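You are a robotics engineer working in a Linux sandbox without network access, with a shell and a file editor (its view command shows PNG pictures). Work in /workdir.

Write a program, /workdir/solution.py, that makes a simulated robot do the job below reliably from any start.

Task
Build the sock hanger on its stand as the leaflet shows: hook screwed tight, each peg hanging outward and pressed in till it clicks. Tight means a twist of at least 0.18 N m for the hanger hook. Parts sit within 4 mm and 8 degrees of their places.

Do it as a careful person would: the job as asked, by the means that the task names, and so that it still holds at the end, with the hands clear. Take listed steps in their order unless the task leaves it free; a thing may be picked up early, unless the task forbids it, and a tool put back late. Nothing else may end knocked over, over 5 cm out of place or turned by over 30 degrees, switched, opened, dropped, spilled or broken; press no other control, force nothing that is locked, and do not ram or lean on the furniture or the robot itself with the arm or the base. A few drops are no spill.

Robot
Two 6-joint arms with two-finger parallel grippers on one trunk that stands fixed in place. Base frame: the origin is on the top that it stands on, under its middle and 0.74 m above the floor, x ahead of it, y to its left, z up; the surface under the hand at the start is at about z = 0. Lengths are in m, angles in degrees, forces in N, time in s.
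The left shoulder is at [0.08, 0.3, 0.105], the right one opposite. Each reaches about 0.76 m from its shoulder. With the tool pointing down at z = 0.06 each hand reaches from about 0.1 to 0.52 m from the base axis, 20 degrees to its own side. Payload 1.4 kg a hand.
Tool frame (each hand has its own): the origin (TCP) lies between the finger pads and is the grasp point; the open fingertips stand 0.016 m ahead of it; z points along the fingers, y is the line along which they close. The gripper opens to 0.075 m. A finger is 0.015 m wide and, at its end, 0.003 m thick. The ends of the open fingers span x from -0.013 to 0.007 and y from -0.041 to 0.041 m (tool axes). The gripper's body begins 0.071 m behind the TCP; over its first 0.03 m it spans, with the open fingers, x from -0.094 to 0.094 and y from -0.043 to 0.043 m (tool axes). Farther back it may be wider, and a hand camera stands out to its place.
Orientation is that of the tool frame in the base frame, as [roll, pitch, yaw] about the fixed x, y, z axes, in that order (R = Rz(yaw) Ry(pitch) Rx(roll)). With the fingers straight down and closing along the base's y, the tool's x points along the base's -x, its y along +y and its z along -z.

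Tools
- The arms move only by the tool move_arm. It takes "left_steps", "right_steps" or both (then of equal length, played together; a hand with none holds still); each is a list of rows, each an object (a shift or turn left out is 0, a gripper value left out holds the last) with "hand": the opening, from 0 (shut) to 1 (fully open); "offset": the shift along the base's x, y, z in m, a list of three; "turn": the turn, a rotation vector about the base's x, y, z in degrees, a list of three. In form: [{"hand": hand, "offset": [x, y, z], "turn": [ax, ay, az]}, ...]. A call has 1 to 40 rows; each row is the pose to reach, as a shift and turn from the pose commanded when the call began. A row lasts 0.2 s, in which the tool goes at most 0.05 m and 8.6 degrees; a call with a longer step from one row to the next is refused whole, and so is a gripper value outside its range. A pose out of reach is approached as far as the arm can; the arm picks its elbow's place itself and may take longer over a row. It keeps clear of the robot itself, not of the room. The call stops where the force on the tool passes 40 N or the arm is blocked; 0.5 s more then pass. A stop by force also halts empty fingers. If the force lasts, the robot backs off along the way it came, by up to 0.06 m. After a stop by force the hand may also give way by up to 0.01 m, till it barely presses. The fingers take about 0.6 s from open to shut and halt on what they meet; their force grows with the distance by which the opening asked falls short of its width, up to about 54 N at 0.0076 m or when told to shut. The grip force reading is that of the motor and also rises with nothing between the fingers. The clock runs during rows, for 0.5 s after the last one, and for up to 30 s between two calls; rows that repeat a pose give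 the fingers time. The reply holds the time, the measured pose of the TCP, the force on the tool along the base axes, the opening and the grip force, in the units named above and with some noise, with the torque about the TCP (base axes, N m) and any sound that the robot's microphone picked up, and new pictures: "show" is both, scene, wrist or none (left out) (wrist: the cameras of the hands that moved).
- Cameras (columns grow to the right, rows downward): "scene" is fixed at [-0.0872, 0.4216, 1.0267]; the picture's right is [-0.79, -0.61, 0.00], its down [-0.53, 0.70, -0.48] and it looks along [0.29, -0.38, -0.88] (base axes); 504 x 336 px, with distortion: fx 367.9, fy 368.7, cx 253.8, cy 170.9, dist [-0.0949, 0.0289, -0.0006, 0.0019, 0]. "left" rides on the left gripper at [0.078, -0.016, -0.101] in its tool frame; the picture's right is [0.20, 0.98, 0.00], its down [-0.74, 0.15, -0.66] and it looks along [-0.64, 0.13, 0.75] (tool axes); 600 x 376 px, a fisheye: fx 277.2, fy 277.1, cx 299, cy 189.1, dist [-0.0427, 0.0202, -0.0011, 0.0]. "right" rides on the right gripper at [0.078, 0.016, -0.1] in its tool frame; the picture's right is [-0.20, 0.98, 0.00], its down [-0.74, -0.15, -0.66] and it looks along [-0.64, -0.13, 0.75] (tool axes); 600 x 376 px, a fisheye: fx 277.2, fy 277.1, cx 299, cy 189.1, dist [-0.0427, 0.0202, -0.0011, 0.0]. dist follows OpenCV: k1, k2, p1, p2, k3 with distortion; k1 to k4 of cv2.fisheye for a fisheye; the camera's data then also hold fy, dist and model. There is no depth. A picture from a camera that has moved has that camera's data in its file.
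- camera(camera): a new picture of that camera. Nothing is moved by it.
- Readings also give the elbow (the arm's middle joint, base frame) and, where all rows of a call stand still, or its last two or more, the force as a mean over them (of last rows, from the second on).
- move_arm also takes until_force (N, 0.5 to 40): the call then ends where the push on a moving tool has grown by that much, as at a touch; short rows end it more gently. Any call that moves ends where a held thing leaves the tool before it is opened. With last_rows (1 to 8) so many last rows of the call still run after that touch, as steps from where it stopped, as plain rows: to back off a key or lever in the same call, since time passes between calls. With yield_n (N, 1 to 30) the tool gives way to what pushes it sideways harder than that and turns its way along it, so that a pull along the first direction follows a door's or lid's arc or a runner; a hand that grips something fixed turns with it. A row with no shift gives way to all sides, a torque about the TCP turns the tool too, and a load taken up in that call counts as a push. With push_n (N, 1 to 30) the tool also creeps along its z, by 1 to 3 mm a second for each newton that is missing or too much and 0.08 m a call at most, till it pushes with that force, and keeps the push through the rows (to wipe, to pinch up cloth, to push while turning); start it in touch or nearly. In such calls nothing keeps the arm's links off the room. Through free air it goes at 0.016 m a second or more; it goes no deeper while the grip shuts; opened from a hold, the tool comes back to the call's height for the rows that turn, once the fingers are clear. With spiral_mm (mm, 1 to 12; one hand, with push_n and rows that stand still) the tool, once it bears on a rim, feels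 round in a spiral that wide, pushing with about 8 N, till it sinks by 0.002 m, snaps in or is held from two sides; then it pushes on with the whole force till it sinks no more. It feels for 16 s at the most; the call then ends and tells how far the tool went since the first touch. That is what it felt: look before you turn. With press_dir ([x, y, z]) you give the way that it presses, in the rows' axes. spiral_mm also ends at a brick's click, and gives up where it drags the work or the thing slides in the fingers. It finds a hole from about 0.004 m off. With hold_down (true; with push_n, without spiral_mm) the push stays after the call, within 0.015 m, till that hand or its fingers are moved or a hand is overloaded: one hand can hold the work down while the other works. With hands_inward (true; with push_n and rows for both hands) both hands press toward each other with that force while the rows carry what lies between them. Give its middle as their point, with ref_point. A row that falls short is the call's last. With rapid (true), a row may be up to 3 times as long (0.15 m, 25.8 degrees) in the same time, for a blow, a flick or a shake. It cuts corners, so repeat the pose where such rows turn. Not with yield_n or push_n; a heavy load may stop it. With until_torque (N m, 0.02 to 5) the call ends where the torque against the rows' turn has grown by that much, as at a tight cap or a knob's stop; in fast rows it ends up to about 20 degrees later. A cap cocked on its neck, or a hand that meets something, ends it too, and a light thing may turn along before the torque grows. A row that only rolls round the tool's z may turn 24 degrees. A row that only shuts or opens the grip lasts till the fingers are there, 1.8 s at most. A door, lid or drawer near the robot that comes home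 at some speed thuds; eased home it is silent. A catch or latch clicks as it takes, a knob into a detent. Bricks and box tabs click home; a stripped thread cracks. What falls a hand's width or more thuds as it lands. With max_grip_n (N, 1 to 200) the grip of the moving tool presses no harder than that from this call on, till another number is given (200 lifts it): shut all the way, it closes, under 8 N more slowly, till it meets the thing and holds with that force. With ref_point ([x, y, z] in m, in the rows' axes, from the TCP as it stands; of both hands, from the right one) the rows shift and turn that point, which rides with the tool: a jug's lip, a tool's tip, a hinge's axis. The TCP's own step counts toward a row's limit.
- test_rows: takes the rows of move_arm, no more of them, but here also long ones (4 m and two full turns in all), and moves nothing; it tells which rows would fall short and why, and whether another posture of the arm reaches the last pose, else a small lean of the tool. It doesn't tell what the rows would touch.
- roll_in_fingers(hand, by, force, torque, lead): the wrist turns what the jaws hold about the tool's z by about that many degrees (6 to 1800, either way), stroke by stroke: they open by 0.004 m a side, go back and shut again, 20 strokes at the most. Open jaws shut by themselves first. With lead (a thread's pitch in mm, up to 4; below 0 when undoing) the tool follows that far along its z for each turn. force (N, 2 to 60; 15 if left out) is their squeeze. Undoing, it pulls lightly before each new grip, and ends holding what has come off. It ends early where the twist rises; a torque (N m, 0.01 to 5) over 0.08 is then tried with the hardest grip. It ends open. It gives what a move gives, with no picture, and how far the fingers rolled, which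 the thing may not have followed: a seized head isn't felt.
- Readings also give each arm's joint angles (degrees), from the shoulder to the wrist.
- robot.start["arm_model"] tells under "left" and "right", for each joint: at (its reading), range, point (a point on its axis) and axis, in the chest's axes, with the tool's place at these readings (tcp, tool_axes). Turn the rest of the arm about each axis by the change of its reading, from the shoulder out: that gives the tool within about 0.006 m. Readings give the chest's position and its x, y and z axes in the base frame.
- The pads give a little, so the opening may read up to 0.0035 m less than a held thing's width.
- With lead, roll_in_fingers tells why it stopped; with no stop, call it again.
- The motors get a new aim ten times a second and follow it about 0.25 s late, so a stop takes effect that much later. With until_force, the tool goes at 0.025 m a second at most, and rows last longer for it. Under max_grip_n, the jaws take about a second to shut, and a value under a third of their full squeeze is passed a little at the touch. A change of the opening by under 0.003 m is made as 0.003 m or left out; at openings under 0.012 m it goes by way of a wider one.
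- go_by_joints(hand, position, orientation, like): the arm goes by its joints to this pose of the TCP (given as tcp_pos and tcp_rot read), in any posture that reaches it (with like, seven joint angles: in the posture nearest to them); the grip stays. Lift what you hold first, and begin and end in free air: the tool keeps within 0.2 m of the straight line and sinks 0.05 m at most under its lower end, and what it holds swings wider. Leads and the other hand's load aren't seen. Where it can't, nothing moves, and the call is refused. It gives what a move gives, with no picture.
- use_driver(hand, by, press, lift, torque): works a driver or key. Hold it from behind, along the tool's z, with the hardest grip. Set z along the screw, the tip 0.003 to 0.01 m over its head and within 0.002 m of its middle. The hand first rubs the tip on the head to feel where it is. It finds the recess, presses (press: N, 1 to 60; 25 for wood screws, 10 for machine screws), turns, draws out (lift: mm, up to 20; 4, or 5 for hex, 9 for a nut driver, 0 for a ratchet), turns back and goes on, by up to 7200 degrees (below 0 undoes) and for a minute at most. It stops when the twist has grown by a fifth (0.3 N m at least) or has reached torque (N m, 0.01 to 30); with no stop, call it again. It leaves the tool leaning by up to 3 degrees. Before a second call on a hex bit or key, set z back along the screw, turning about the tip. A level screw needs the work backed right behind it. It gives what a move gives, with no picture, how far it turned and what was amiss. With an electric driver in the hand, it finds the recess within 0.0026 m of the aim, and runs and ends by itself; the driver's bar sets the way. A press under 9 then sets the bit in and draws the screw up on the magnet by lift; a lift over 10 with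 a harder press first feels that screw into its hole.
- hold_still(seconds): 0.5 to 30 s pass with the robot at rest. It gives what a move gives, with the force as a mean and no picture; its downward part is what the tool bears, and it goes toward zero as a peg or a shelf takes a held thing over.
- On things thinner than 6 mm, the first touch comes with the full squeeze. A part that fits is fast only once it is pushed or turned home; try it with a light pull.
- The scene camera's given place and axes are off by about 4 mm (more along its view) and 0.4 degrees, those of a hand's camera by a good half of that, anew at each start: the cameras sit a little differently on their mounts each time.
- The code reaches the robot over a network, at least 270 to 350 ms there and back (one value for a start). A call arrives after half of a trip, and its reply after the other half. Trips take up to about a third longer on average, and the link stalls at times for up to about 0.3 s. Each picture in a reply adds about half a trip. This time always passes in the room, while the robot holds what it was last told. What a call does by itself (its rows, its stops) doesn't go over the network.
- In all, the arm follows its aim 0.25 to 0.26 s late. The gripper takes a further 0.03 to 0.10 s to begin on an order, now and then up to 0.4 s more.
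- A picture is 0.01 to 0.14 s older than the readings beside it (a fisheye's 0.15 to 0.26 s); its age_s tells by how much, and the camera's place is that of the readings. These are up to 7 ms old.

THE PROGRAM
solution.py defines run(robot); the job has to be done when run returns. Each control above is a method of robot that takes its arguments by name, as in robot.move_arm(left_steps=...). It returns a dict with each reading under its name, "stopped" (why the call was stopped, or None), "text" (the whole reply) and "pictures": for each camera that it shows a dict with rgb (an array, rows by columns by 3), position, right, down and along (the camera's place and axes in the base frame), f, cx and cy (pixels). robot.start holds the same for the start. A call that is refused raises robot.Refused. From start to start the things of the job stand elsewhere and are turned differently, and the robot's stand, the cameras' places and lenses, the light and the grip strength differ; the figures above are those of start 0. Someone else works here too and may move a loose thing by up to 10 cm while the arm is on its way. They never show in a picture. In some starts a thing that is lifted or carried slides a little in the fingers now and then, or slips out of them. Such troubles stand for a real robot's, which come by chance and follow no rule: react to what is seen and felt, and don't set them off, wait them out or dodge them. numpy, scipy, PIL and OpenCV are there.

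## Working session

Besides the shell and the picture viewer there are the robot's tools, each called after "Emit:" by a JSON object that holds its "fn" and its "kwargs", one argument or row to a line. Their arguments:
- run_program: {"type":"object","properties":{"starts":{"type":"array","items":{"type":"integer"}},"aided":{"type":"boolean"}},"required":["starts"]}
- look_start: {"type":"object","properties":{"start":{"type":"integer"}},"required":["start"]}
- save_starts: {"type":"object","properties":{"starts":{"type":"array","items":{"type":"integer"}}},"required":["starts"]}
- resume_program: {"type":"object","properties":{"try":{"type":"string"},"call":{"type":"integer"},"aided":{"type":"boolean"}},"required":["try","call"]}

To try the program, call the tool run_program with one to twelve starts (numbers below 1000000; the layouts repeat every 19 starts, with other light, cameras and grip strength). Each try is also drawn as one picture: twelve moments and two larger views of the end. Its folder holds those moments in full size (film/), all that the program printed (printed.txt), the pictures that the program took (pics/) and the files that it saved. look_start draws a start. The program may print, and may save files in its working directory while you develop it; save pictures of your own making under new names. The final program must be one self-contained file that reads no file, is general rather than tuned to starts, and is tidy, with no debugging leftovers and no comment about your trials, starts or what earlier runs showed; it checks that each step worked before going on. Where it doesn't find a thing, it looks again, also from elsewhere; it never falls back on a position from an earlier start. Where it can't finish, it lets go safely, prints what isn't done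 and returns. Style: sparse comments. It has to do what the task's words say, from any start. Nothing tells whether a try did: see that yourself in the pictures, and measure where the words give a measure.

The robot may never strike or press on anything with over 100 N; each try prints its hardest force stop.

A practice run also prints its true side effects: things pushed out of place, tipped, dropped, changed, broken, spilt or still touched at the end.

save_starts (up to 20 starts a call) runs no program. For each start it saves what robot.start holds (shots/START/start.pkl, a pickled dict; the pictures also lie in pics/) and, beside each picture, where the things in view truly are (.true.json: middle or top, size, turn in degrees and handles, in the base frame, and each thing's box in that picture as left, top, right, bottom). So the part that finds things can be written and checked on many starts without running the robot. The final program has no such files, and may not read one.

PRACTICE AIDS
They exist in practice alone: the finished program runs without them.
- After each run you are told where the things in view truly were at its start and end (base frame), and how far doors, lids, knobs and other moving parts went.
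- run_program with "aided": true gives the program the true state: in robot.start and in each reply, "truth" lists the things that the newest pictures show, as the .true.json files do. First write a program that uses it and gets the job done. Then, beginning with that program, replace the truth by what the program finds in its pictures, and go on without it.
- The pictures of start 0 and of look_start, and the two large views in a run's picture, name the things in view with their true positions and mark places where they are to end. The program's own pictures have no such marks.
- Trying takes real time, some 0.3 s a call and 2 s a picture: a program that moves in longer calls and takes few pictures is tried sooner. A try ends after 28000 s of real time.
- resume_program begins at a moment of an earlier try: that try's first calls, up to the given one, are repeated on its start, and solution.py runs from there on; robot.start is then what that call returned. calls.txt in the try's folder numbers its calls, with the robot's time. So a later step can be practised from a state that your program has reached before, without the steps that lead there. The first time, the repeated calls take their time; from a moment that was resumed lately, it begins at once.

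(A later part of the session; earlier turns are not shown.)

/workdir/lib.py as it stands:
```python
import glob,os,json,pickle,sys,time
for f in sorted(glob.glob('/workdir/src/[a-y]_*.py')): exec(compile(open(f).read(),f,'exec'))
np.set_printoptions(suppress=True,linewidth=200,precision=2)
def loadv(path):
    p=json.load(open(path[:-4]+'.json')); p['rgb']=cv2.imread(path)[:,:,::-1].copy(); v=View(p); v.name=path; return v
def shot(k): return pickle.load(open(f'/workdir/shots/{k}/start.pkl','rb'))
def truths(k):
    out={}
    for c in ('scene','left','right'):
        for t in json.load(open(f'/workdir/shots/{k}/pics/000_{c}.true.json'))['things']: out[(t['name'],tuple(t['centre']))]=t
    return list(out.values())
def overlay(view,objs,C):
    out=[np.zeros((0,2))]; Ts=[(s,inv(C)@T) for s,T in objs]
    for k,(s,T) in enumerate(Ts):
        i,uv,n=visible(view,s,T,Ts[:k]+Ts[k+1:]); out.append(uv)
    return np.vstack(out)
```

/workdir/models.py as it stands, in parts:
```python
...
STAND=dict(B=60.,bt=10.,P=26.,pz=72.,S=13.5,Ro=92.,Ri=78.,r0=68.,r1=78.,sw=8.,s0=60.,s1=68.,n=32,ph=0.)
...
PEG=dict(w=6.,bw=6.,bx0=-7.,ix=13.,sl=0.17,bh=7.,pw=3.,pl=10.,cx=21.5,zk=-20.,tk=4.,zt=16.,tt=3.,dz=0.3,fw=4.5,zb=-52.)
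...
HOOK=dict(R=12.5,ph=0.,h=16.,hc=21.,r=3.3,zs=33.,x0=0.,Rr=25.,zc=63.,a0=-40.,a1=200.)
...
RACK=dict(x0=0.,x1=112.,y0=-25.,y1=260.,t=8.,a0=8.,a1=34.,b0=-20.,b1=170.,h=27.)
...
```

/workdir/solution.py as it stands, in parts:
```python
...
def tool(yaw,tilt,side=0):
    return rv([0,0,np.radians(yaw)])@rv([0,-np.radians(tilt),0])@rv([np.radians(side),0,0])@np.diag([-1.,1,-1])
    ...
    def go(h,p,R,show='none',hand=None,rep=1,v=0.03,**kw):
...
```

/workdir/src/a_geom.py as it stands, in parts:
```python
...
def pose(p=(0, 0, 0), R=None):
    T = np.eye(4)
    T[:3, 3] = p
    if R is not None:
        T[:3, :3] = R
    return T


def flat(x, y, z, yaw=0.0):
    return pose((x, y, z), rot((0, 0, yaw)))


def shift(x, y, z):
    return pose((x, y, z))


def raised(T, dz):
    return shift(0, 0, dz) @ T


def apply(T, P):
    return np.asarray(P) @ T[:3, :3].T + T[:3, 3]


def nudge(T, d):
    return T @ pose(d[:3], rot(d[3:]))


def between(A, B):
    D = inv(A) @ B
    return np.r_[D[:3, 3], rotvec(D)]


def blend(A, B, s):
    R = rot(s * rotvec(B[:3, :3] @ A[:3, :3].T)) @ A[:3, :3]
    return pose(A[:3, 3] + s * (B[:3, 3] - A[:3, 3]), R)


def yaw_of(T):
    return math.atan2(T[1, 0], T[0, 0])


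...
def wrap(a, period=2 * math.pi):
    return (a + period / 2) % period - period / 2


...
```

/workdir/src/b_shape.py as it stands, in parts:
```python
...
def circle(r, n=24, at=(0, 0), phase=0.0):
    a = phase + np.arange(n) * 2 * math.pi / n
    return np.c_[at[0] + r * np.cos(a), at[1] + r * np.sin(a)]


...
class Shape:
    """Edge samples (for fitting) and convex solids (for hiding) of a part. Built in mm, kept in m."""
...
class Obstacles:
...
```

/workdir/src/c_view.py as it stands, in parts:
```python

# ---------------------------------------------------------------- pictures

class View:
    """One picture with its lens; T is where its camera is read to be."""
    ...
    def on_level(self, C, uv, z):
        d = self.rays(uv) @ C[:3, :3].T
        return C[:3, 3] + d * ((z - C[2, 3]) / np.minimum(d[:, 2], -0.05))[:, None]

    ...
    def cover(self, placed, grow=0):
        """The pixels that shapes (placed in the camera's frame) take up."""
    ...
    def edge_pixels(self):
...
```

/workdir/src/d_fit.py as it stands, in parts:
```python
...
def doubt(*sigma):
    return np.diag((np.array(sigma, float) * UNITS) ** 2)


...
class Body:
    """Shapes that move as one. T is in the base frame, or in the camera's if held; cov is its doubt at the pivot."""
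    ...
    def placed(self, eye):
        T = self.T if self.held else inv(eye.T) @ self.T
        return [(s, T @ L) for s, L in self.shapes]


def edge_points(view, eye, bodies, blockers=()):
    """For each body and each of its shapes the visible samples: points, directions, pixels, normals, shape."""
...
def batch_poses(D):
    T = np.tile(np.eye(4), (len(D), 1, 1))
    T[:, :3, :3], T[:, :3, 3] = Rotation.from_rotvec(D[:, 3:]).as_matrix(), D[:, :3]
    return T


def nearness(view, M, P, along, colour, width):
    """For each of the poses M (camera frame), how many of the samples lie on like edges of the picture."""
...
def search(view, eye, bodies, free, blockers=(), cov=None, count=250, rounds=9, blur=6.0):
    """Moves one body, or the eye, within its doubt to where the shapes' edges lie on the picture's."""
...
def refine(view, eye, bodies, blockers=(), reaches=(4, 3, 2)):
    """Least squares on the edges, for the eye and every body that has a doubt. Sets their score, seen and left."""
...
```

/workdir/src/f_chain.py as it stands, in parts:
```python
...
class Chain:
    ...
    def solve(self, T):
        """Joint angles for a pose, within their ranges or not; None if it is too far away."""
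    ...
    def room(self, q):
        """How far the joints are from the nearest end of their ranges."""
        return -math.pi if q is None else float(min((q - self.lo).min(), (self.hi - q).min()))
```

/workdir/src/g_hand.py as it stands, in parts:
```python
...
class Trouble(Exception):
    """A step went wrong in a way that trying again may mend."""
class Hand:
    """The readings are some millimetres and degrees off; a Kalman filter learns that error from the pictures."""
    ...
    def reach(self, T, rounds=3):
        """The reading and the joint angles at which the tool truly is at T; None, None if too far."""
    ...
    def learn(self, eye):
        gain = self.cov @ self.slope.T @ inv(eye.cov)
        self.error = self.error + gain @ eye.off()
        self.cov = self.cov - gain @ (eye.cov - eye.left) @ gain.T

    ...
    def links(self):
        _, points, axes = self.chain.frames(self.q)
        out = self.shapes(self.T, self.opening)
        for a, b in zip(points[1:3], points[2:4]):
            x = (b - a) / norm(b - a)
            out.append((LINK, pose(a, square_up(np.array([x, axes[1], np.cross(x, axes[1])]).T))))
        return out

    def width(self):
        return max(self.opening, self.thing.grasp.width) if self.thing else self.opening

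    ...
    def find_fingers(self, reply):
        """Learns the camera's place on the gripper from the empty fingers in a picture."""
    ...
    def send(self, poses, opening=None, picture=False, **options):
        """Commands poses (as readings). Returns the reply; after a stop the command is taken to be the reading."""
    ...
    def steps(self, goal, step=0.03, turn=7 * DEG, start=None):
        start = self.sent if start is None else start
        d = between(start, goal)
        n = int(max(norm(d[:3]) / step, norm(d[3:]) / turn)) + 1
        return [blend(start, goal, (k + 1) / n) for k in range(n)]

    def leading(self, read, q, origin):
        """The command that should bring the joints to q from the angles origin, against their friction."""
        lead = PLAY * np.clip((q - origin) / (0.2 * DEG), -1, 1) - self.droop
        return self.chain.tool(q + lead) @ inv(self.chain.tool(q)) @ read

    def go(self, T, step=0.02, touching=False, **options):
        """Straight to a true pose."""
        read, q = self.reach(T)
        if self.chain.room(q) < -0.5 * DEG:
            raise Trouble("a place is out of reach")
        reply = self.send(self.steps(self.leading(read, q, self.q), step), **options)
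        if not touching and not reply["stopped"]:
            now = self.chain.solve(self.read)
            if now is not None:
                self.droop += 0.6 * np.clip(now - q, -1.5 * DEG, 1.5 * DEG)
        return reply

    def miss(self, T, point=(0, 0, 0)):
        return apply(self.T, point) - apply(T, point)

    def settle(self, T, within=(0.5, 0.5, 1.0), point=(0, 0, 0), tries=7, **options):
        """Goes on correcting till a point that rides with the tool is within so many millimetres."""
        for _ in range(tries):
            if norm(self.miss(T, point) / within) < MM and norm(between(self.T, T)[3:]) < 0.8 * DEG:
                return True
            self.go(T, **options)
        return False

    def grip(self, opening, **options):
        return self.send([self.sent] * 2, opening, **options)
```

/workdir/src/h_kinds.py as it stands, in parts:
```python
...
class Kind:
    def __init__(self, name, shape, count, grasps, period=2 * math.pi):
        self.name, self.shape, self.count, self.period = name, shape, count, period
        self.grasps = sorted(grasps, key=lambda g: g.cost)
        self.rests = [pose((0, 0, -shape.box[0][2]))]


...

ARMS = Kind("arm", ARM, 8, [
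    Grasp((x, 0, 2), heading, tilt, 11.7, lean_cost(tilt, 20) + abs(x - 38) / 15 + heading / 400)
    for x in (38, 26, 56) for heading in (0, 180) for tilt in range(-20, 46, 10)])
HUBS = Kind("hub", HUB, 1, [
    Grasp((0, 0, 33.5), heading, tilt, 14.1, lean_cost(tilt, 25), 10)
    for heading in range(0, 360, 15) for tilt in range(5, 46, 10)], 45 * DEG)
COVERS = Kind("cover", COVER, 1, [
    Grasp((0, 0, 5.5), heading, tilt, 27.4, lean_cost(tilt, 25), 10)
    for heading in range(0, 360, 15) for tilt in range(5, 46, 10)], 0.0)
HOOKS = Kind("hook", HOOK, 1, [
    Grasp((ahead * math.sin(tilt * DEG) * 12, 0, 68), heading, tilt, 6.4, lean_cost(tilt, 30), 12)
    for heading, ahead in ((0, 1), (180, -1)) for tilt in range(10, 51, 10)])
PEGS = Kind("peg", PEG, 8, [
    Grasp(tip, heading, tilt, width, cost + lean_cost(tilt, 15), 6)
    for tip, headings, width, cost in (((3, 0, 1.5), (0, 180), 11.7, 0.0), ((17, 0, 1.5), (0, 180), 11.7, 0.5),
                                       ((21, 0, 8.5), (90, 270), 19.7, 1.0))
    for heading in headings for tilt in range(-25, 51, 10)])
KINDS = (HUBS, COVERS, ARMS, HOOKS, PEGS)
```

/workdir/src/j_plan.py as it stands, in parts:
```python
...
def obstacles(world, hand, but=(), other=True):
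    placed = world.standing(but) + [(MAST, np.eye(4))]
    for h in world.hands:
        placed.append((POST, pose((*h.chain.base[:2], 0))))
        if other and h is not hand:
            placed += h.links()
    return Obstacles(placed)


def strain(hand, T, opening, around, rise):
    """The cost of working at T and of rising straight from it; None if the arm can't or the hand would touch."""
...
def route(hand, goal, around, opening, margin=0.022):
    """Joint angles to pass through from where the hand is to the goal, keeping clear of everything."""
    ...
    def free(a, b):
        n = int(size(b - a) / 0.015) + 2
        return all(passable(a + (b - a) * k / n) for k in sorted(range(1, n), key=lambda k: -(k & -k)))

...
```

```bash
cd /workdir
cat > src/i_world.py <<'E'


# ---------------------------------------------------------------- what stands where

ON_TABLE = doubt(8, 8, 0.15, 0.1, 0.1, 10)


def on_table(spots):
    return (spots[:, 0] > 0.0) & (spots[:, 0] < 0.75) & (np.abs(spots[:, 1]) < 0.8)


class Thing:
    """A part or a fixture. While it is held, T is its pose in the tool's frame."""

    def __init__(self, shape, T, kind=None, cov=None):
        self.shape, self.T, self.kind, self.cov = shape, T, kind, cov
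        self.built, self.racked, self.grasp, self.hand = False, False, None, None
        self.sure = 0.0

    def middle(self):
        return apply(self.T, self.shape.middle)

    def body(self, cov):
        """For fitting; the doubt is along upright axes through its middle."""
        return Body(self.shape, self.T, cov, pivot=inv(self.T) @ flat(*self.middle(), yaw_of(self.T)))


class World:
    def __init__(self, hands):
        self.hands, self.things = hands, []
        self.stand = self.leaflet = self.rack = None

    def of(self, kind, built=None):
        return [t for t in self.things if t.kind is kind and built in (None, t.built)]

    def fixtures(self):
        return [t for t in (self.stand, self.leaflet, self.rack) if t]

    def standing(self, but=()):
        return [t for t in self.fixtures() + self.things if t.hand is None and t not in but]

    def blockers(self, but=()):
        return [Body(t.shape, t.T) for t in self.standing(but)]

    def mask_robot(self, view, camera, hands):
        view.free[view.cover([(s, inv(camera) @ T) for h in hands for s, T in h.links()], 1)] = 0

    def scan(self, view, eye, shape, places, yaws, cov, tries=4):
        """The best fit of something that stands on the table at one of many places."""
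        use = np.flatnonzero(shape.N1[:, 2] + shape.N2[:, 2] > (0.3 if shape is STAND else -2))
        use = use[::1 + len(use) // 90]
        M, found = inv(eye.T) @ batch_poses(np.c_[places, np.zeros((len(places), 4))]), []
        for yaw in yaws:
            R = rot(UP * yaw)
            gain = nearness(view, M, shape.P[use] @ R.T, shape.along[use] @ R.T, None, 2.0)
            for _ in range(tries):
                k = np.argmax(gain)
                found.append((gain[k], flat(*places[k], 0, yaw)))
                gain[norm(places - places[k], axis=1) < 0.02] = 0
        bodies = [Body(shape, T, cov) for _, T in sorted(found, key=lambda f: -f[0])[:2 * tries]]
        body = max(bodies, key=lambda b: search(view, eye, [b], b, self.blockers(), count=60, rounds=5, blur=3))
        body.prior = body.T.copy()
        refine(view, eye, [body], self.blockers())
        return body

    def find_fixtures(self, view, eye):
        def grid(x0, x1, y0, y1, step):
            return np.mgrid[x0:x1:step, y0:y1:step].reshape(2, -1).T

        if not self.stand:
            body = self.scan(view, eye, STAND, grid(0.2, 0.62, -0.45, 0.5, 0.007), np.array([0, 30, -30]) * DEG,
                             doubt(6, 6, 0.1, 0.01, 0.01, 12))
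            if body.score < 0.55:
                return
            self.stand = Thing(STAND, flat(*body.T[:2, 3], 0, wrap(yaw_of(body.T), 90 * DEG)))
        x, y = self.stand.T[:2, 3]
        if not self.leaflet:
            body = self.scan(view, eye, LEAFLET, grid(x + 0.08, x + 0.3, y - 0.25, y + 0.25, 0.005),
                             np.arange(-15, 16, 2) * DEG, doubt(4, 4, 0.1, 0.01, 0.01, 1.5))
            if body.score < 0.4:
                return
            self.leaflet = Thing(LEAFLET, flat(*body.T[:2, 3], 0, yaw_of(body.T)), cov=doubt(3, 3, 0.1, 0.1, 0.1, 0.7))
        if not self.rack:
            self.find_rack(view, eye)

    def unexplained(self, view, eye, colour, but=()):
        """The pixels of a colour that nothing known accounts for."""
        known = [(t.shape, t.T) for t in self.standing(but) if t.shape.colour == colour or t is self.leaflet]
        known += [(t.shape, t.hand.T @ t.T) for t in self.things if t.hand]
        return (view.colour(colour) > 0.5) & (view.free > 0) & ~view.cover([(s, inv(eye.T) @ T) for s, T in known], 2)

    def find_rack(self, view, eye):
        v, u = np.nonzero(self.unexplained(view, eye, "yellow"))
        spots = view.on_level(eye.T, np.c_[u, v], 0.055)[:, :2] if len(u) else np.zeros((0, 2))
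        spots = spots[on_table(spots)]
        if len(spots) < 60:
            return
        shapes = [(RACK, np.eye(4)), (HOOK, HOOK_ON_RACK)] + [(PEG, L) for L in PEGS_IN_RACK]
        middle, cov = shift(0.05, 0.075, 0), doubt(20, 30, 0.1, 0.01, 0.01, 7)
        bodies = [Body(shapes, flat(*np.median(spots, 0), 0, yaw) @ inv(middle), cov, pivot=middle)
                  for yaw in np.arange(0, 360, 15) * DEG]
        body = max(bodies, key=lambda b: search(view, eye, [b], b, count=80, rounds=3, blur=3))
        body.prior = body.T.copy()
        search(view, eye, [body], body, cov=doubt(6, 25, 0.1, 0.01, 0.01, 3), blur=3)
        if refine(view, eye, [body]) > 0.35:
            self.rack = Thing(RACK, flat(*body.T[:2, 3], 0, yaw_of(body.T)), cov=doubt(4, 4, 0.1, 0.1, 0.1, 1))
            for shape, L in shapes[1:]:
                self.things.append(Thing(shape, self.rack.T @ L, PEGS if shape is PEG else HOOKS))
                self.things[-1].racked, self.things[-1].sure = True, 0.8

    def judge(self, view, eye, body, blob, blockers):
        """How well a fitted body explains a patch of colour and the edges in it, and how much of it shows."""
        whole = view.cover(body.placed(eye))
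        own = whole & (view.free > 0)
        drawn = np.ones(blob.shape, np.uint8)
        for part in edge_points(view, eye, [body], blockers)[0]:
            u, v = np.rint(part[2]).astype(int).T
            drawn[v, u] = 0
        near = cv2.distanceTransform(drawn, cv2.DIST_L2, 3)
        edges = view.edge_pixels() & (cv2.dilate(blob.astype(np.uint8), np.ones((3, 3))) > 0) & (view.free > 0)
        explained = np.mean(near[edges] < 3) if edges.any() else 0.0
        match = (body.score * explained * (own & blob).sum() / max(1, (own | blob).sum())) ** (1 / 3)
        return match, (own & blob).sum() / max(1, whole.sum())

    def identify(self, view, eye, blob, kinds, but=()):
        """The part, lying in one of its resting poses, that fits a patch of colour best."""
        v, u = np.nonzero(blob)
        blockers, best = self.blockers(but), (0.0, None)
        for kind in kinds:
            trials = []
            for rest in kind.rests:
                middle = apply(rest, kind.shape.middle)
                spots = view.on_level(eye.T, np.c_[u, v], middle[2])[:, :2]
                centre = spots.mean(0)
                pixel = norm(np.r_[centre, 0] - eye.T[:3, 3]) / view.f[0]
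                if not on_table(centre[None])[0] or not 0.3 < norm(spots - centre, axis=1).max() / kind.shape.radius < 2.2:
                    continue
                for yaw in np.arange(0, kind.period + 1e-6 if rest is kind.rests[0] else 7, 15 * DEG)[:24]:
                    thing = Thing(kind.shape, flat(*centre, 0, yaw) @ shift(-middle[0], -middle[1], 0) @ rest, kind)
                    body = thing.body(ON_TABLE)
                    trials.append((search(view, eye, [body], body, count=40, rounds=3, blur=max(2.0, 0.004 / pixel)), thing, body))
            for _, thing, body in sorted(trials, key=lambda t: -t[0])[:5]:
                body.prior = body.T.copy()
                search(view, eye, [body], body, blockers, doubt(3, 3, 0.15, 0.1, 0.1, 4), count=60, rounds=5, blur=3)
                refine(view, eye, [body], blockers, reaches=(3, 2))
                match, shown = self.judge(view, eye, body, blob, blockers)
                if match > best[0]:
                    thing.T, thing.sure = body.T, match * min(1.0, shown + 0.15)
                    best = match, thing
        return best[1] if best[0] > 0.6 else None

    def discover(self, view, eye):
        """Adds the parts that show in a picture and are missing or only guessed at so far."""
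        still = Body([], eye.T)
        for colour in ("blue", "teal"):
            kinds = [k for k in KINDS if k.shape.colour == colour and sum(t.sure > 0.7 for t in self.of(k)) < k.count]
            guessed = [t for t in self.things if t.kind in kinds and t.sure <= 0.7]
            n, labels, stats, _ = cv2.connectedComponentsWithStats(self.unexplained(view, still, colour, guessed).astype(np.uint8))
            for k in sorted(range(1, n), key=lambda k: -stats[k, 4])[:12]:
                thing = self.identify(view, still, labels == k, kinds, guessed) if stats[k, 4] >= 25 else None
                if thing:
                    self.add(thing)

    def add(self, thing):
        same = [t for t in self.things if t.shape.colour == thing.shape.colour and t.hand is None
                and (Obstacles([(t.shape, t.T)]).gap([(thing.shape, thing.T)]) < 0 or norm(t.middle() - thing.middle()) < 0.02)]
        if all(t.sure < thing.sure and not t.built for t in same):
            self.things = [t for t in self.things if t not in same] + [thing]
            if len(self.of(thing.kind)) > thing.kind.count:
                self.things.remove(min(self.of(thing.kind, False), key=lambda t: t.sure))

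    def complete(self):
        return all(sum(t.sure > 0.7 for t in self.of(k)) == k.count for k in KINDS)
E
sed -i 's/    placed = world.standing(but) + \[(MAST, np.eye(4))\]/    placed = [(t.shape, t.T) for t in world.standing(but)] + [(MAST, np.eye(4))]/' src/j_plan.py
cat > src/k_skills.py <<'E'


# ---------------------------------------------------------------- looking, travelling, picking up

JOSTLED = doubt(0.3, 0.3, 0.05, 0.05, 0.05, 0.5)
IN_HAND = doubt(1.5, 0.5, 1.5, 0.6, 3, 0.8)
WIDE_OPEN = 0.055


class Lost(Trouble):
    """A part is not where it was thought to be."""


class Skills:
    def __init__(self, robot):
        self.robot = robot
        self.hands = [Hand(robot, name) for name in HANDS]
        self.world = World(self.hands)

    def other(self, hand):
        return self.hands[hand is self.hands[0]]

    def look(self, hand, reply=None, focus=None, spread=ON_TABLE):
        """Fits what is known to a picture of a hand's camera. Returns the bodies by thing."""
        world = self.world
        if reply is None or hand.name not in reply["pictures"]:
            reply = self.robot.camera(camera=hand.name)
        view, eye = hand.view(reply), hand.eye()
        world.mask_robot(view, eye.T, [self.other(hand)])

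        def shows(thing):
            X = apply(inv(eye.T), thing.middle())
            return norm(X) < 0.3 + 2 * thing.shape.radius and X[2] > 0.4 * norm(X) - thing.shape.radius

        shown = [t for t in world.standing() if shows(t)]
        bodies = {t: t.body(t.cov + JOSTLED if t.built else t.cov) for t in shown
                  if (t.built or t.kind is None) and t is not focus}
        racked = [t for t in shown if t.racked and t is not focus and world.rack in bodies]
        for t in racked:
            bodies[t] = Body(t.shape, t.T, doubt(1, 1, 0.3, 1, 1, 1.5), weight=0.5)
        blockers = [Body(t.shape, t.T) for t in shown if t not in bodies and t is not focus]
        if hand.thing:
            bodies[hand.thing] = Body(hand.thing.shape, inv(hand.mount) @ hand.thing.T, IN_HAND, True, inv(hand.thing.T))
        anchors = [b for t, b in bodies.items() if t is not world.leaflet]
        unsure = math.sqrt(np.trace(eye.cov[:3, :3]) + 0.12 ** 2 * np.trace(eye.cov[3:, 3:]))
        if unsure > 0.002:
            tries = []
            for _ in range(3 if unsure > 0.006 else 1):
                eye.T = eye.prior.copy()
                tries.append((search(view, eye, anchors, eye, blockers, blur=min(8.0, 2 + 700 * unsure)), eye.T))
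            value, eye.T = max(tries, key=lambda t: t[0])
            if value < 0.45:
                eye.T = eye.prior.copy()
        rest = list(bodies.values()) + blockers
        if focus:
            body = bodies[focus] = self.find(view, eye, focus, rest, spread, min(unsure, 0.01))
        if hand.thing:
            body = bodies[hand.thing]
            search(view, eye, [body], body, [b for b in rest if b is not body], count=150, rounds=7, blur=5)
            body.prior = blend(body.prior, body.T, 0.5)
        refine(view, eye, list(bodies.values()), blockers)
        if any(b.score > 0.45 and b.seen > 30 for b in bodies.values() if not b.held):
            hand.learn(eye)
        for t, b in bodies.items():
            if b.score > 0.45 and b.seen > 25 and b.cov is not None:
                if t is world.rack:
                    for part in world.things:
                        if part.racked and part not in bodies:
                            part.T = b.T @ inv(t.T) @ part.T
                t.T = hand.mount @ b.T if b.held else b.T
                if t.built or t.kind is None:
                    t.cov = b.left + doubt(0.1, 0.1, 0.02, 0.02, 0.02, 0.05)
        self.seen = view, eye
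        return bodies

    def find(self, view, eye, thing, blockers, spread, unsure):
        """Searches round where a thing was; an arm is also tried end for end."""
        starts = [thing.T]
        if thing.kind is ARMS and not thing.built and thing.sure < 1:
            starts.append(pose(thing.middle()) @ flat(0, 0, 0, math.pi) @ pose(-thing.middle()) @ thing.T)
        best = None
        for T in starts:
            body = Thing(thing.shape, T).body(spread)
            cov = spread + doubt(*[400 * unsure] * 3, *[100 * unsure] * 3)
            value = search(view, eye, [body], body, blockers, cov, blur=8 if spread[0, 0] > 1e-5 else 4)
            if best is None or value > best[0]:
                best = value, body
        body = best[1]
        d = body.off() * [1, 1, 0, 0, 0, 1]
        body.prior = nudge(body.prior @ body.pivot, d) @ inv(body.pivot)
        return body

    def travel(self, hand, T, opening=None, picture=False, but=()):
        """To a true pose, round everything that is known."""
        read, q = hand.reach(T)
        if hand.chain.room(q) < 0:
            raise Trouble("a place is out of reach")
        span = hand.width() if opening is None else max(opening, hand.opening)
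        path = route(hand, q, obstacles(self.world, hand, but), span)
        poses, fix = [], inv(hand.chain.tool(hand.q)) @ hand.read
        for a, b in zip(path, path[1:]):
            track = [hand.chain.tool(a + (b - a) * s) @ fix for s in np.linspace(0, 1, 9)]
            d = np.array([between(A, B) for A, B in zip(track, track[1:])])
            n = int(8 * max(norm(d[:, :3], axis=1).max() / 0.04, norm(d[:, 3:], axis=1).max() / (7.5 * DEG))) + 1
            shares = np.r_[0.4, np.arange(1, n + 1) + 0.2, n + 0.8] / (n + 1)
            poses += [hand.chain.tool(a + (b - a) * s) @ fix for s in list(shares) + [1]]
        hand.droop *= 0.5
        poses[-1] = hand.leading(read, q, path[-2])
        rows = []
        for P in poses:
            rows += hand.steps(P, 0.048, 8.4 * DEG, rows[-1] if rows else None)
        reply = hand.send(rows, opening, picture)
        if reply["stopped"]:
            raise Trouble(f"the {hand.name} arm was stopped: {reply['stopped']}")
        return reply

    def park(self, hand, azimuth=65):
        """Folds an arm up, high and pointing to its own side."""
        azimuth *= DEG * np.sign(hand.chain.base[1])
        T = pose(hand.chain.base * [1, 1, 0] + rot(UP * azimuth) @ (0.23, 0, 0.23), aim(azimuth, 25 * DEG))
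        if norm(hand.miss(T)) > 0.03:
            self.travel(hand, T)

    def glance(self):
        reply = self.robot.camera(camera="scene")
        view = View(reply["pictures"]["scene"])
        eye = Body([], view.T)
        self.world.mask_robot(view, view.T, self.hands)
        self.world.find_fixtures(view, eye)
        if self.world.leaflet:
            self.world.discover(view, eye)

    def survey(self):
        for azimuth in (None, 75, 20, 110):
            if azimuth is not None:
                for hand in self.hands:
                    self.park(hand, azimuth)
            self.glance()
            if self.world.complete():
                return

    def get_bearings(self, hand):
        """Pictures of a fixture from a few sides, from which the filter learns the arm's error."""
        base = hand.chain.base
        spots = [self.world.stand.middle(), self.world.rack.middle()]
        target = spots[int(norm((spots[0] - base)[:2]) > 0.55)]
        way = math.atan2(*(target - base)[1::-1])
        for turn, tilt, height in ((0, 25, 0.2), (45, 20, 0.17), (-45, 20, 0.17)):
            for back in (0.03, 0.06, 0.1):
                T = pose(target * [1, 1, 0] + rot(UP * way) @ (-back, 0, height), aim(way + turn * DEG, tilt * DEG))
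                if hand.room(T) > 3 * DEG and obstacles(self.world, hand).gap(hand.shapes(T, STROKE), 0.035) > 0.03:
                    reply = self.travel(hand, T, STROKE if turn == 0 else WIDE_OPEN, picture=True)
                    hand.find_fingers(reply)
                    self.look(hand, reply)
                    break

    def pick(self, hand, thing, grasp):
        hover = thing.kind.hover
        for _ in range(3):
            reply = self.travel(hand, self.above(hand, thing.T @ grasp.T, hover), max(WIDE_OPEN, grasp.open), picture=True)
            before = thing.T
            self.locate(hand, thing, reply, ON_TABLE)
            if strain(hand, thing.T @ grasp.T, grasp.open, obstacles(self.world, hand, [thing]), thing.kind.lift) is None:
                raise Trouble(f"the {thing.kind.name} lies otherwise than it seemed")
            moved = between(before @ grasp.T, thing.T @ grasp.T)
            if norm(moved[:3]) < 0.02 and norm(moved[3:]) < 15 * DEG:
                break
        hand.go(self.above(hand, thing.T @ grasp.T, 0.7 * hover), opening=grasp.open)
        reply = hand.go(raised(thing.T @ grasp.T, 0.006), step=0.008, picture=True)
        self.locate(hand, thing, reply, doubt(2, 2, 0.15, 0.1, 0.1, 2))
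        hand.settle(thing.T @ grasp.T, (0.9, 0.9, 0.9), tries=5)
        offset = between(grasp.T, inv(thing.T) @ hand.T) * [1, 0, 1, 0, 1, 0]
        hand.grip(0.0)
        if abs(hand.opening - grasp.width + 0.001) > 0.003:
            hand.grip(grasp.open)
            hand.go(self.above(hand, hand.T, hover))
            raise Lost(f"the fingers missed the {thing.kind.name}")
        thing.T, thing.hand, thing.grasp, thing.racked, hand.thing = inv(nudge(grasp.T, offset)), hand, grasp, False, thing
        return hand.go(self.above(hand, hand.T, thing.kind.lift), step=0.008)

    def above(self, hand, T, height):
        """As far above a pose as asked, or as the arm gets."""
        for share in (1, 0.85, 0.7, 0.55, 0.4):
            if hand.room(raised(T, share * height)) > 1.5 * DEG:
                break
        return raised(T, share * height)

    def locate(self, hand, thing, reply, spread):
        body = self.look(hand, reply, thing, spread)[thing]
        if body.score < 0.5 or body.seen < 25:
            raise Lost(f"the {thing.kind.name} is not where it was")
        thing.sure = 1.0
E
python3 - <<'E'
s=open('/workdir/src/h_kinds.py').read()
s=s.replace('''    def __init__(self, name, shape, count, grasps, period=2 * math.pi):
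        self.name, self.shape, self.count, self.period = name, shape, count, period
''','''    """hover: how far over its grasp a hand stops to look; lift: how far the part first goes straight up."""

    def __init__(self, name, shape, count, hover, lift, grasps, period=2 * math.pi):
        self.name, self.shape, self.count, self.period = name, shape, count, period
        self.hover, self.lift = hover, lift
''')
s=s.replace('ARM, 8, [','ARM, 8, 0.04, 0.022, [').replace('HUB, 1, [','HUB, 1, 0.05, 0.025, [').replace('COVER, 1, [','COVER, 1, 0.04, 0.025, [').replace('HOOK, 1, [','HOOK, 1, 0.045, 0.02, [').replace('PEG, 8, [','PEG, 8, 0.035, 0.026, [')
open('/workdir/src/h_kinds.py','w').write(s)
E
cat > src/z_dev.py <<'E'


# ================================================================ DEV ONLY
import pickle, time, os, traceback
np.set_printoptions(suppress=True, linewidth=200, precision=2)
CALLS = [0]
T0 = time.time()
def mm(v): return np.round(np.asarray(v) * 1000, 1)
def six(d): return np.round(np.asarray(d) / UNITS, 1)
def log(*a): print('[%d]' % CALLS[0], *a, flush=True)
class Proxy:
    def __init__(self, robot): self.r = robot; self.start = robot.start; self.Refused = robot.Refused; self.last = robot.start; self.truth = None
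    def __getattr__(self, name):
        f = getattr(self.r, name)
        def call(**kw):
            CALLS[0] += 1
            r = f(**kw); self.last = r
            extra = [l for l in r['text'].split('\n') if not l.startswith(('time', 'left_', 'right_', 'chest', 'left joints', 'right joints'))]
            if (extra or r['stopped']) and name != 'camera': log('   ', name, 'stopped:', r['stopped'], extra)
            if r.get('truth'): self.truth = r['truth']
            return r
        return call
def thing_name(t): return t.kind.name if t.kind else {STAND: 'stand', RACK: 'rack', LEAFLET: 'leaf'}[t.shape]
_look = Skills.look
def dev_look(self, hand, *a, **kw):
    t0 = time.time(); bodies = _look(self, hand, *a, **kw); view, eye = self.seen
    log('look', hand.name, 'eye', six(eye.off()), ' '.join('%s%s:%.2f/%d%s' % ('*' if b.held else '', thing_name(t), b.score, b.seen, str(six(b.off())).replace('  ', ' ') if (b.held or (t.kind and not t.built and not t.racked)) else '') for t, b in bodies.items() if b.seen), '%.1fs' % (time.time() - t0))
    im = cv2.resize(view.rgb[:, :, ::-1], None, fx=2, fy=2, interpolation=cv2.INTER_CUBIC)
    m = cv2.resize(view.free, None, fx=2, fy=2, interpolation=cv2.INTER_NEAREST) == 0
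    im[m] = im[m] * 0.8 + 25
    bl = [Body(t.shape, t.T) for t in self.world.standing() if t not in bodies]
    for b, parts in zip(bodies.values(), edge_points(view, eye, list(bodies.values()), bl)):
        for p in parts:
            for u, v in p[2]: cv2.circle(im, (int((u * 2 + .5) * 16), int((v * 2 + .5) * 16)), 10, (255, 0, 255) if b.held else (0, 0, 255), -1, cv2.LINE_AA, 4)
    os.makedirs('ov', exist_ok=True); cv2.imwrite('ov/%04d_%s.jpg' % (CALLS[0], hand.name), im[::-1, ::-1], [1, 85])
    pickle.dump((hand.name, hand.mount, hand.width(), hand.q, hand.lash, hand.read, eye.T, eye.prior, [(thing_name(t), b.T, b.held, b.score, b.seen, t.built) for t, b in bodies.items()]), open('ov/%04d.pkl' % CALLS[0], 'wb'))
    return bodies
Skills.look = dev_look
def singletons():
    out = {}
    for k, v in globals().items():
        if isinstance(v, (Shape, Kind)) or (isinstance(v, type) and v.__module__ == Shape.__module__): out[k] = v
    return out
def save(job, name):
    S = {id(v): k for k, v in singletons().items()}; S[id(job.robot)] = 'ROBOT'; memo = {}
    def enc(o):
        if id(o) in S: return ('@', S[id(o)])
        if type(o).__module__ == Shape.__module__:
            if id(o) not in memo:
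                memo[id(o)] = None; memo[id(o)] = (type(o).__name__, {k: enc(v) for k, v in o.__dict__.items() if k != 'seen'})
            return ('#', id(o))
        if isinstance(o, (list, tuple)): return ('L' if isinstance(o, list) else 'T', [enc(v) for v in o])
        if isinstance(o, dict): return ('D', [(enc(k), enc(v)) for k, v in o.items()])
        return ('=', o)
    root = enc(job)
    pickle.dump((root, memo, CALLS[0]), open('ck_%04d.pkl' % CALLS[0], 'wb')); log('CHECKPOINT', name, 'real %.0fs' % (time.time() - T0), 'sim', job.robot.last.get('time'))
def load(path, robot):
    root, memo, n = pickle.load(open(path, 'rb')); S = singletons(); S['ROBOT'] = robot
    objs = {k: object.__new__(S[c]) for k, (c, _) in memo.items()}
    def dec(o):
        t, v = o
        return S[v] if t == '@' else objs[v] if t == '#' else [dec(x) for x in v] if t == 'L' else tuple(dec(x) for x in v) if t == 'T' else {dec(a): dec(b) for a, b in v} if t == 'D' else v
    for k, (c, d) in memo.items(): objs[k].__dict__.update({a: dec(b) for a, b in d.items()})
    CALLS[0] = n
    return dec(root)
def state(hand, T=None, point=(0, 0, 0), tag=''):
    log(tag, hand.name, 'pos', mm(apply(hand.T, point)), 'miss', mm(hand.miss(T, point)) if T is not None else '', 'rot', six(between(T, hand.T))[3:] if T is not None else '', 'F', hand.force, 'M', hand.torque, 'open', mm(hand.opening), 'room %.0f' % (hand.chain.room(hand.q) / DEG))
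E
cat > build.py <<'E'
import sys,glob
# build.py            -> final solution.py
# build.py exp.py [ck] -> dev build with the experiment's run()
src=''.join(open(f).read() for f in sorted(glob.glob('/workdir/src/[a-y]_*.py')))
if len(sys.argv)>1:
    src+=open('/workdir/src/z_dev.py').read()+'\nCK=%r\n'%('/workdir/'+sys.argv[2] if len(sys.argv)>2 else None)+open(sys.argv[1]).read()
compile(src,'solution.py','exec')
open('/workdir/solution.py','w').write(src); print(len(src.split('\n')),'lines')
E
mkdir -p exp && cat > exp/e1.py <<'E'
def choose(job, thing, goals, rise):
    best=None
    for hand in job.hands:
        ar=obstacles(job.world,hand,[thing],False)
        for g in thing.kind.grasps:
            if best and g.cost>=best[0]: break
            a=strain(hand,thing.T@g.T,g.open,ar,thing.kind.lift)
            if a is None: continue
            for G in goals:
                b=strain(hand,G@g.T,g.open,ar,rise)
                if b is None: continue
                c=a+b+g.cost+abs(hand.chain.solve(G@g.T)[5])*.3+abs(hand.chain.solve(thing.T@g.T)[5])*.3
                if best is None or c<best[0]: best=c,hand,g,G
    return best
def run(robot):
    robot=Proxy(robot)
    job=Skills(robot); w=job.world
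    for h in job.hands: h.find_fingers(robot.start); log('mount',six(between(inv(h.read)@View(robot.start['pictures'][h.name]).T,h.mount)))
    job.survey()
    for t in w.fixtures()+w.things: log(thing_name(t),mm(t.middle()),round(yaw_of(t.T)/DEG),round(t.sure,2))
    for h in job.hands: job.park(h)
    for h in job.hands:
        job.get_bearings(h); job.park(h)
    save(job,'bearings')
    hub=w.of(HUBS)[0]
    c,hand,g,G=choose(job,hub,[w.stand.T@flat(0,0,.07,a*90*DEG) for a in range(4)],.025)
    log(c,hand.name,g.name)
    job.pick(hand,hub,g); state(hand)
    job.look(hand)
    r=job.travel(hand,raised(G@inv(hub.T),.024),picture=True); job.look(hand,r)
    save(job,'over')
    for i in range(2):
        T=raised(G@inv(hub.T),.017); pt=hub.T[:3,3]
        for k in range(4):
            hand.go(T); state(hand,T,pt)
        job.look(hand)
    save(job,'settled')
    for dz in (15,13,11,9,7):
        T=raised(G@inv(hub.T),dz*MM); hand.go(T,touching=True); state(hand,T,pt)
    job.look(hand)
    robot.camera(camera='scene')
E
python3 build.py exp/e1.py
```

```text
1533 lines
```

Emit:
{"fn": "run_program", "kwargs": {
  "starts": [0]
}}

```text
start 0: the program ran to its end; ended at 116 s after 49 calls; force stops 0; side effects: hanger hub is still touched; picture: runs/005_start0/film.png
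truly, at the start (base frame, m): hanger hub middle [0.234, -0.458, 0.031], turned -65.0 degrees; hub cover middle [0.383, -0.424, 0.009], turned -115.0 degrees; hanger arm middle [0.144, 0.115, 0.008], turned -81.0 degrees; hanger arm middle [0.218, 0.207, 0.008], turned -100.0 degrees; hanger arm middle [0.342, 0.169, 0.008], turned -70.0 degrees; hanger arm middle [0.405, 0.166, 0.008], turned -101.0 degrees; hanger arm middle [0.198, 0.368, 0.008], turned -78.0 degrees; hanger arm middle [0.281, 0.329, 0.008], turned -69.0 degrees; hanger arm middle [0.385, 0.335, 0.008], turned -87.0 degrees; hanger arm middle [0.495, 0.372, 0.008], turned -112.0 degrees; hanger hook middle [0.448, -0.275, 0.054], turned -89.0 degrees; sock peg middle [0.218, -0.234, 0.042], turned -89.0 degrees; sock peg middle [0.268, -0.233, 0.042], turned -89.0 degrees; sock peg middle [0.318, -0.232, 0.042], turned -89.0 degrees; sock peg middle [0.368, -0.231, 0.042], turned -89.0 degrees; sock peg middle [0.219, -0.306, 0.042], turned -89.0 degrees
truly, at the end (base frame, m): hanger hub middle [0.381, 0.02, 0.107], turned 0.0 degrees; hub cover middle [0.383, -0.424, 0.009], turned -115.0 degrees; hanger arm middle [0.144, 0.115, 0.008], turned -81.0 degrees; hanger arm middle [0.218, 0.207, 0.008], turned -100.0 degrees; hanger arm middle [0.342, 0.169, 0.008], turned -70.0 degrees; hanger arm middle [0.405, 0.166, 0.008], turned -101.0 degrees; hanger arm middle [0.198, 0.368, 0.008], turned -78.0 degrees; hanger arm middle [0.281, 0.329, 0.008], turned -69.0 degrees; hanger arm middle [0.385, 0.335, 0.008], turned -87.0 degrees; hanger arm middle [0.495, 0.372, 0.008], turned -112.0 degrees; hanger hook middle [0.448, -0.275, 0.054], turned -89.0 degrees; sock peg middle [0.218,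 -0.234, 0.042], turned -89.0 degrees; sock peg middle [0.268, -0.233, 0.042], turned -89.0 degrees; sock peg middle [0.318, -0.232, 0.042], turned -89.0 degrees; sock peg middle [0.368, -0.231, 0.042], turned -89.0 degrees; sock peg middle [0.219, -0.306, 0.042], turned -89.0 degrees
/589[-0.1 -0. -0.1 -0.1 -0.2 0.1] 3.3s
[32] look right eye [ 0.6 -0.4  0.7  0.1  0.1 -0.2] stand:0.83/557 leaf:0.63/96 rack:0.93/128 hook:0.81/190 peg:0.77/13 *hub:0.76/594[ 0.1 0. -0.3 0.4 0.  0.3] 0.4s
[32] CHECKPOINT over real 195s sim 100.1
[33]  right pos [374.8  19.   81. ] miss [-1.1 -1.3 -6. ] rot [ 0.2  0.5 -0.1] F [ 0.1  0.7 -1.6] M [-0.03  0.06 -0.07] open 13.0 room 25
[34]  right pos [375.9  20.1  88.9] miss [-0.  -0.2  1.9] rot [ 0.  -0.2 -0. ] F [2.4 1.6 0.5] M [0.01 0.01 0.01] open 13.0 room 24
[35]  right pos [375.2  19.6  84.2] miss [-0.7 -0.8 -2.8] rot [ 0.2  0.3 -0.1] F [1.2 1.6 0.1] M [-0.06  0.02 -0.01] open 13.0 room 25
[36]  right pos [376.7  21.5  91.1] miss [0.9 1.2 4.1] rot [-0.3 -0.1  0.2] F [-1.7 -1.5 -2.8] M [0.06 0.02 0.  ] open 13.0 room 24
[37] look right eye [ 0.5  1.2 -0.6 -0.1  0.  -0. ] stand:0.84/541 leaf:0.67/100 rack:0.91/110 hook:0.80/183 *hub:0.75/593[-0.  0.1 -0.2 0.1 0.2 -0. ] 1.9s
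[38]  right pos [375.6  19.5  83.6] miss [-0.3 -0.9 -3.4] rot [ 0.3  0.3 -0. ] F [1.9 3.5 0.8] M [-0.01  0.06 -0.03] open 13.0 room 25
[39]  right pos [376.1  22.3  89.6] miss [0.2 1.9 2.6] rot [-0.4 -0.2  0.1] F [1.9 3.6 0.6] M [-0.02  0.06 -0.02] open 13.0 room 25
[40]  right pos [375.3  18.4  84.1] miss [-0.5 -2.  -2.9] rot [ 0.3  0.3 -0.3] F [-4.3 -3.3 -3.1] M [ 0.1   0.01 -0.05] open 13.0 room 25
[41]  right pos [376.   22.   88.4] miss [0.1 1.7 1.4] rot [-0.3 -0.3  0.2] F [3.4 2.8 1.4] M [-0.07  0.01 -0.02] open 13.0 room 25
[42] look right eye [ 0.4 -0.3  0.6  0.1  0.1 -0. ] stand:0.83/559 leaf:0.63/96 rack:0.90/110 hook:0.77/183 *hub:0.74/593[ 0.  0. -0.2 0.  0.2 -0. ] 2.3s
[42] CHECKPOINT settled real 219s sim None
[43]  right pos [375.1  18.5  82. ] miss [-0.9 -1.8 -2.9] rot [ 0.3  0.2 -0.3] F [2.8 3.9 2.3] M [-0.06  0.08  0.  ] open 13.0 room 26
[44]  right pos [375.2  21.7  83.4] miss [-0.7  1.4  0.4] rot [-0.2  0.1  0. ] F [5.4 3.7 1.6] M [-0.08  0.08  0.09] open 13.0 room 26
[45]  right pos [375.9  18.9  81.2] miss [ 0.  -1.5  0.2] rot [ 0.3  0.2 -0.1] F [1.1 3.2 1.6] M [0.   0.01 0.01] open 13.0 room 26
[46]  right pos [374.8  20.1  78.1] miss [-1.2 -0.2 -0.9] rot [-0.2  0.4 -0. ] F [3.1 3.2 0.7] M [-0.06  0.02 -0.02] open 13.0 room 26
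[47]  right pos [376.4  18.6  76.3] miss [ 0.5 -1.7 -0.7] rot [ 0.4  0.2 -0.1] F [2.3 1.6 2.3] M [-0.04  0.08 -0.02] open 13.0 room 27
[48] look right eye [ 0.4  0.9 -0.2 -0.2  0.  -0.1] stand:0.84/564 leaf:0.61/88 rack:0.89/109 hook:0.81/178 *hub:0.77/591[-0. -0.1 -0. -0.2 -0.1 -0.1] 2.0s
```

```bash
cd /workdir && ls && wc -l src/*.py exp/*.py
```

```text
ba.py
ba0.pkl
ba1.pkl
ba2.pkl
ba2.py
build.py
err0.pkl
exp
fix.pkl
geo.py
kin.py
lib.py
models.py
mont.py
o1.txt
o2.txt
old
pick.py
pics
runs
shots
solution.py
src
start0
t1.py
t10.py
t11.py
t12.py
t13.py
t14.py
t15.py
t2.py
t3.py
t4.py
t5.py
t6.py
t7.py
t8.py
t9.py
v
zoom.py
   87 src/a_geom.py
  144 src/b_shape.py
  169 src/c_view.py
  144 src/d_fit.py
  125 src/e_parts.py
   61 src/f_chain.py
  186 src/g_hand.py
   47 src/h_kinds.py
  173 src/i_world.py
   94 src/j_plan.py
  192 src/k_skills.py
   67 src/z_dev.py
   41 exp/e1.py
 1530 total
```

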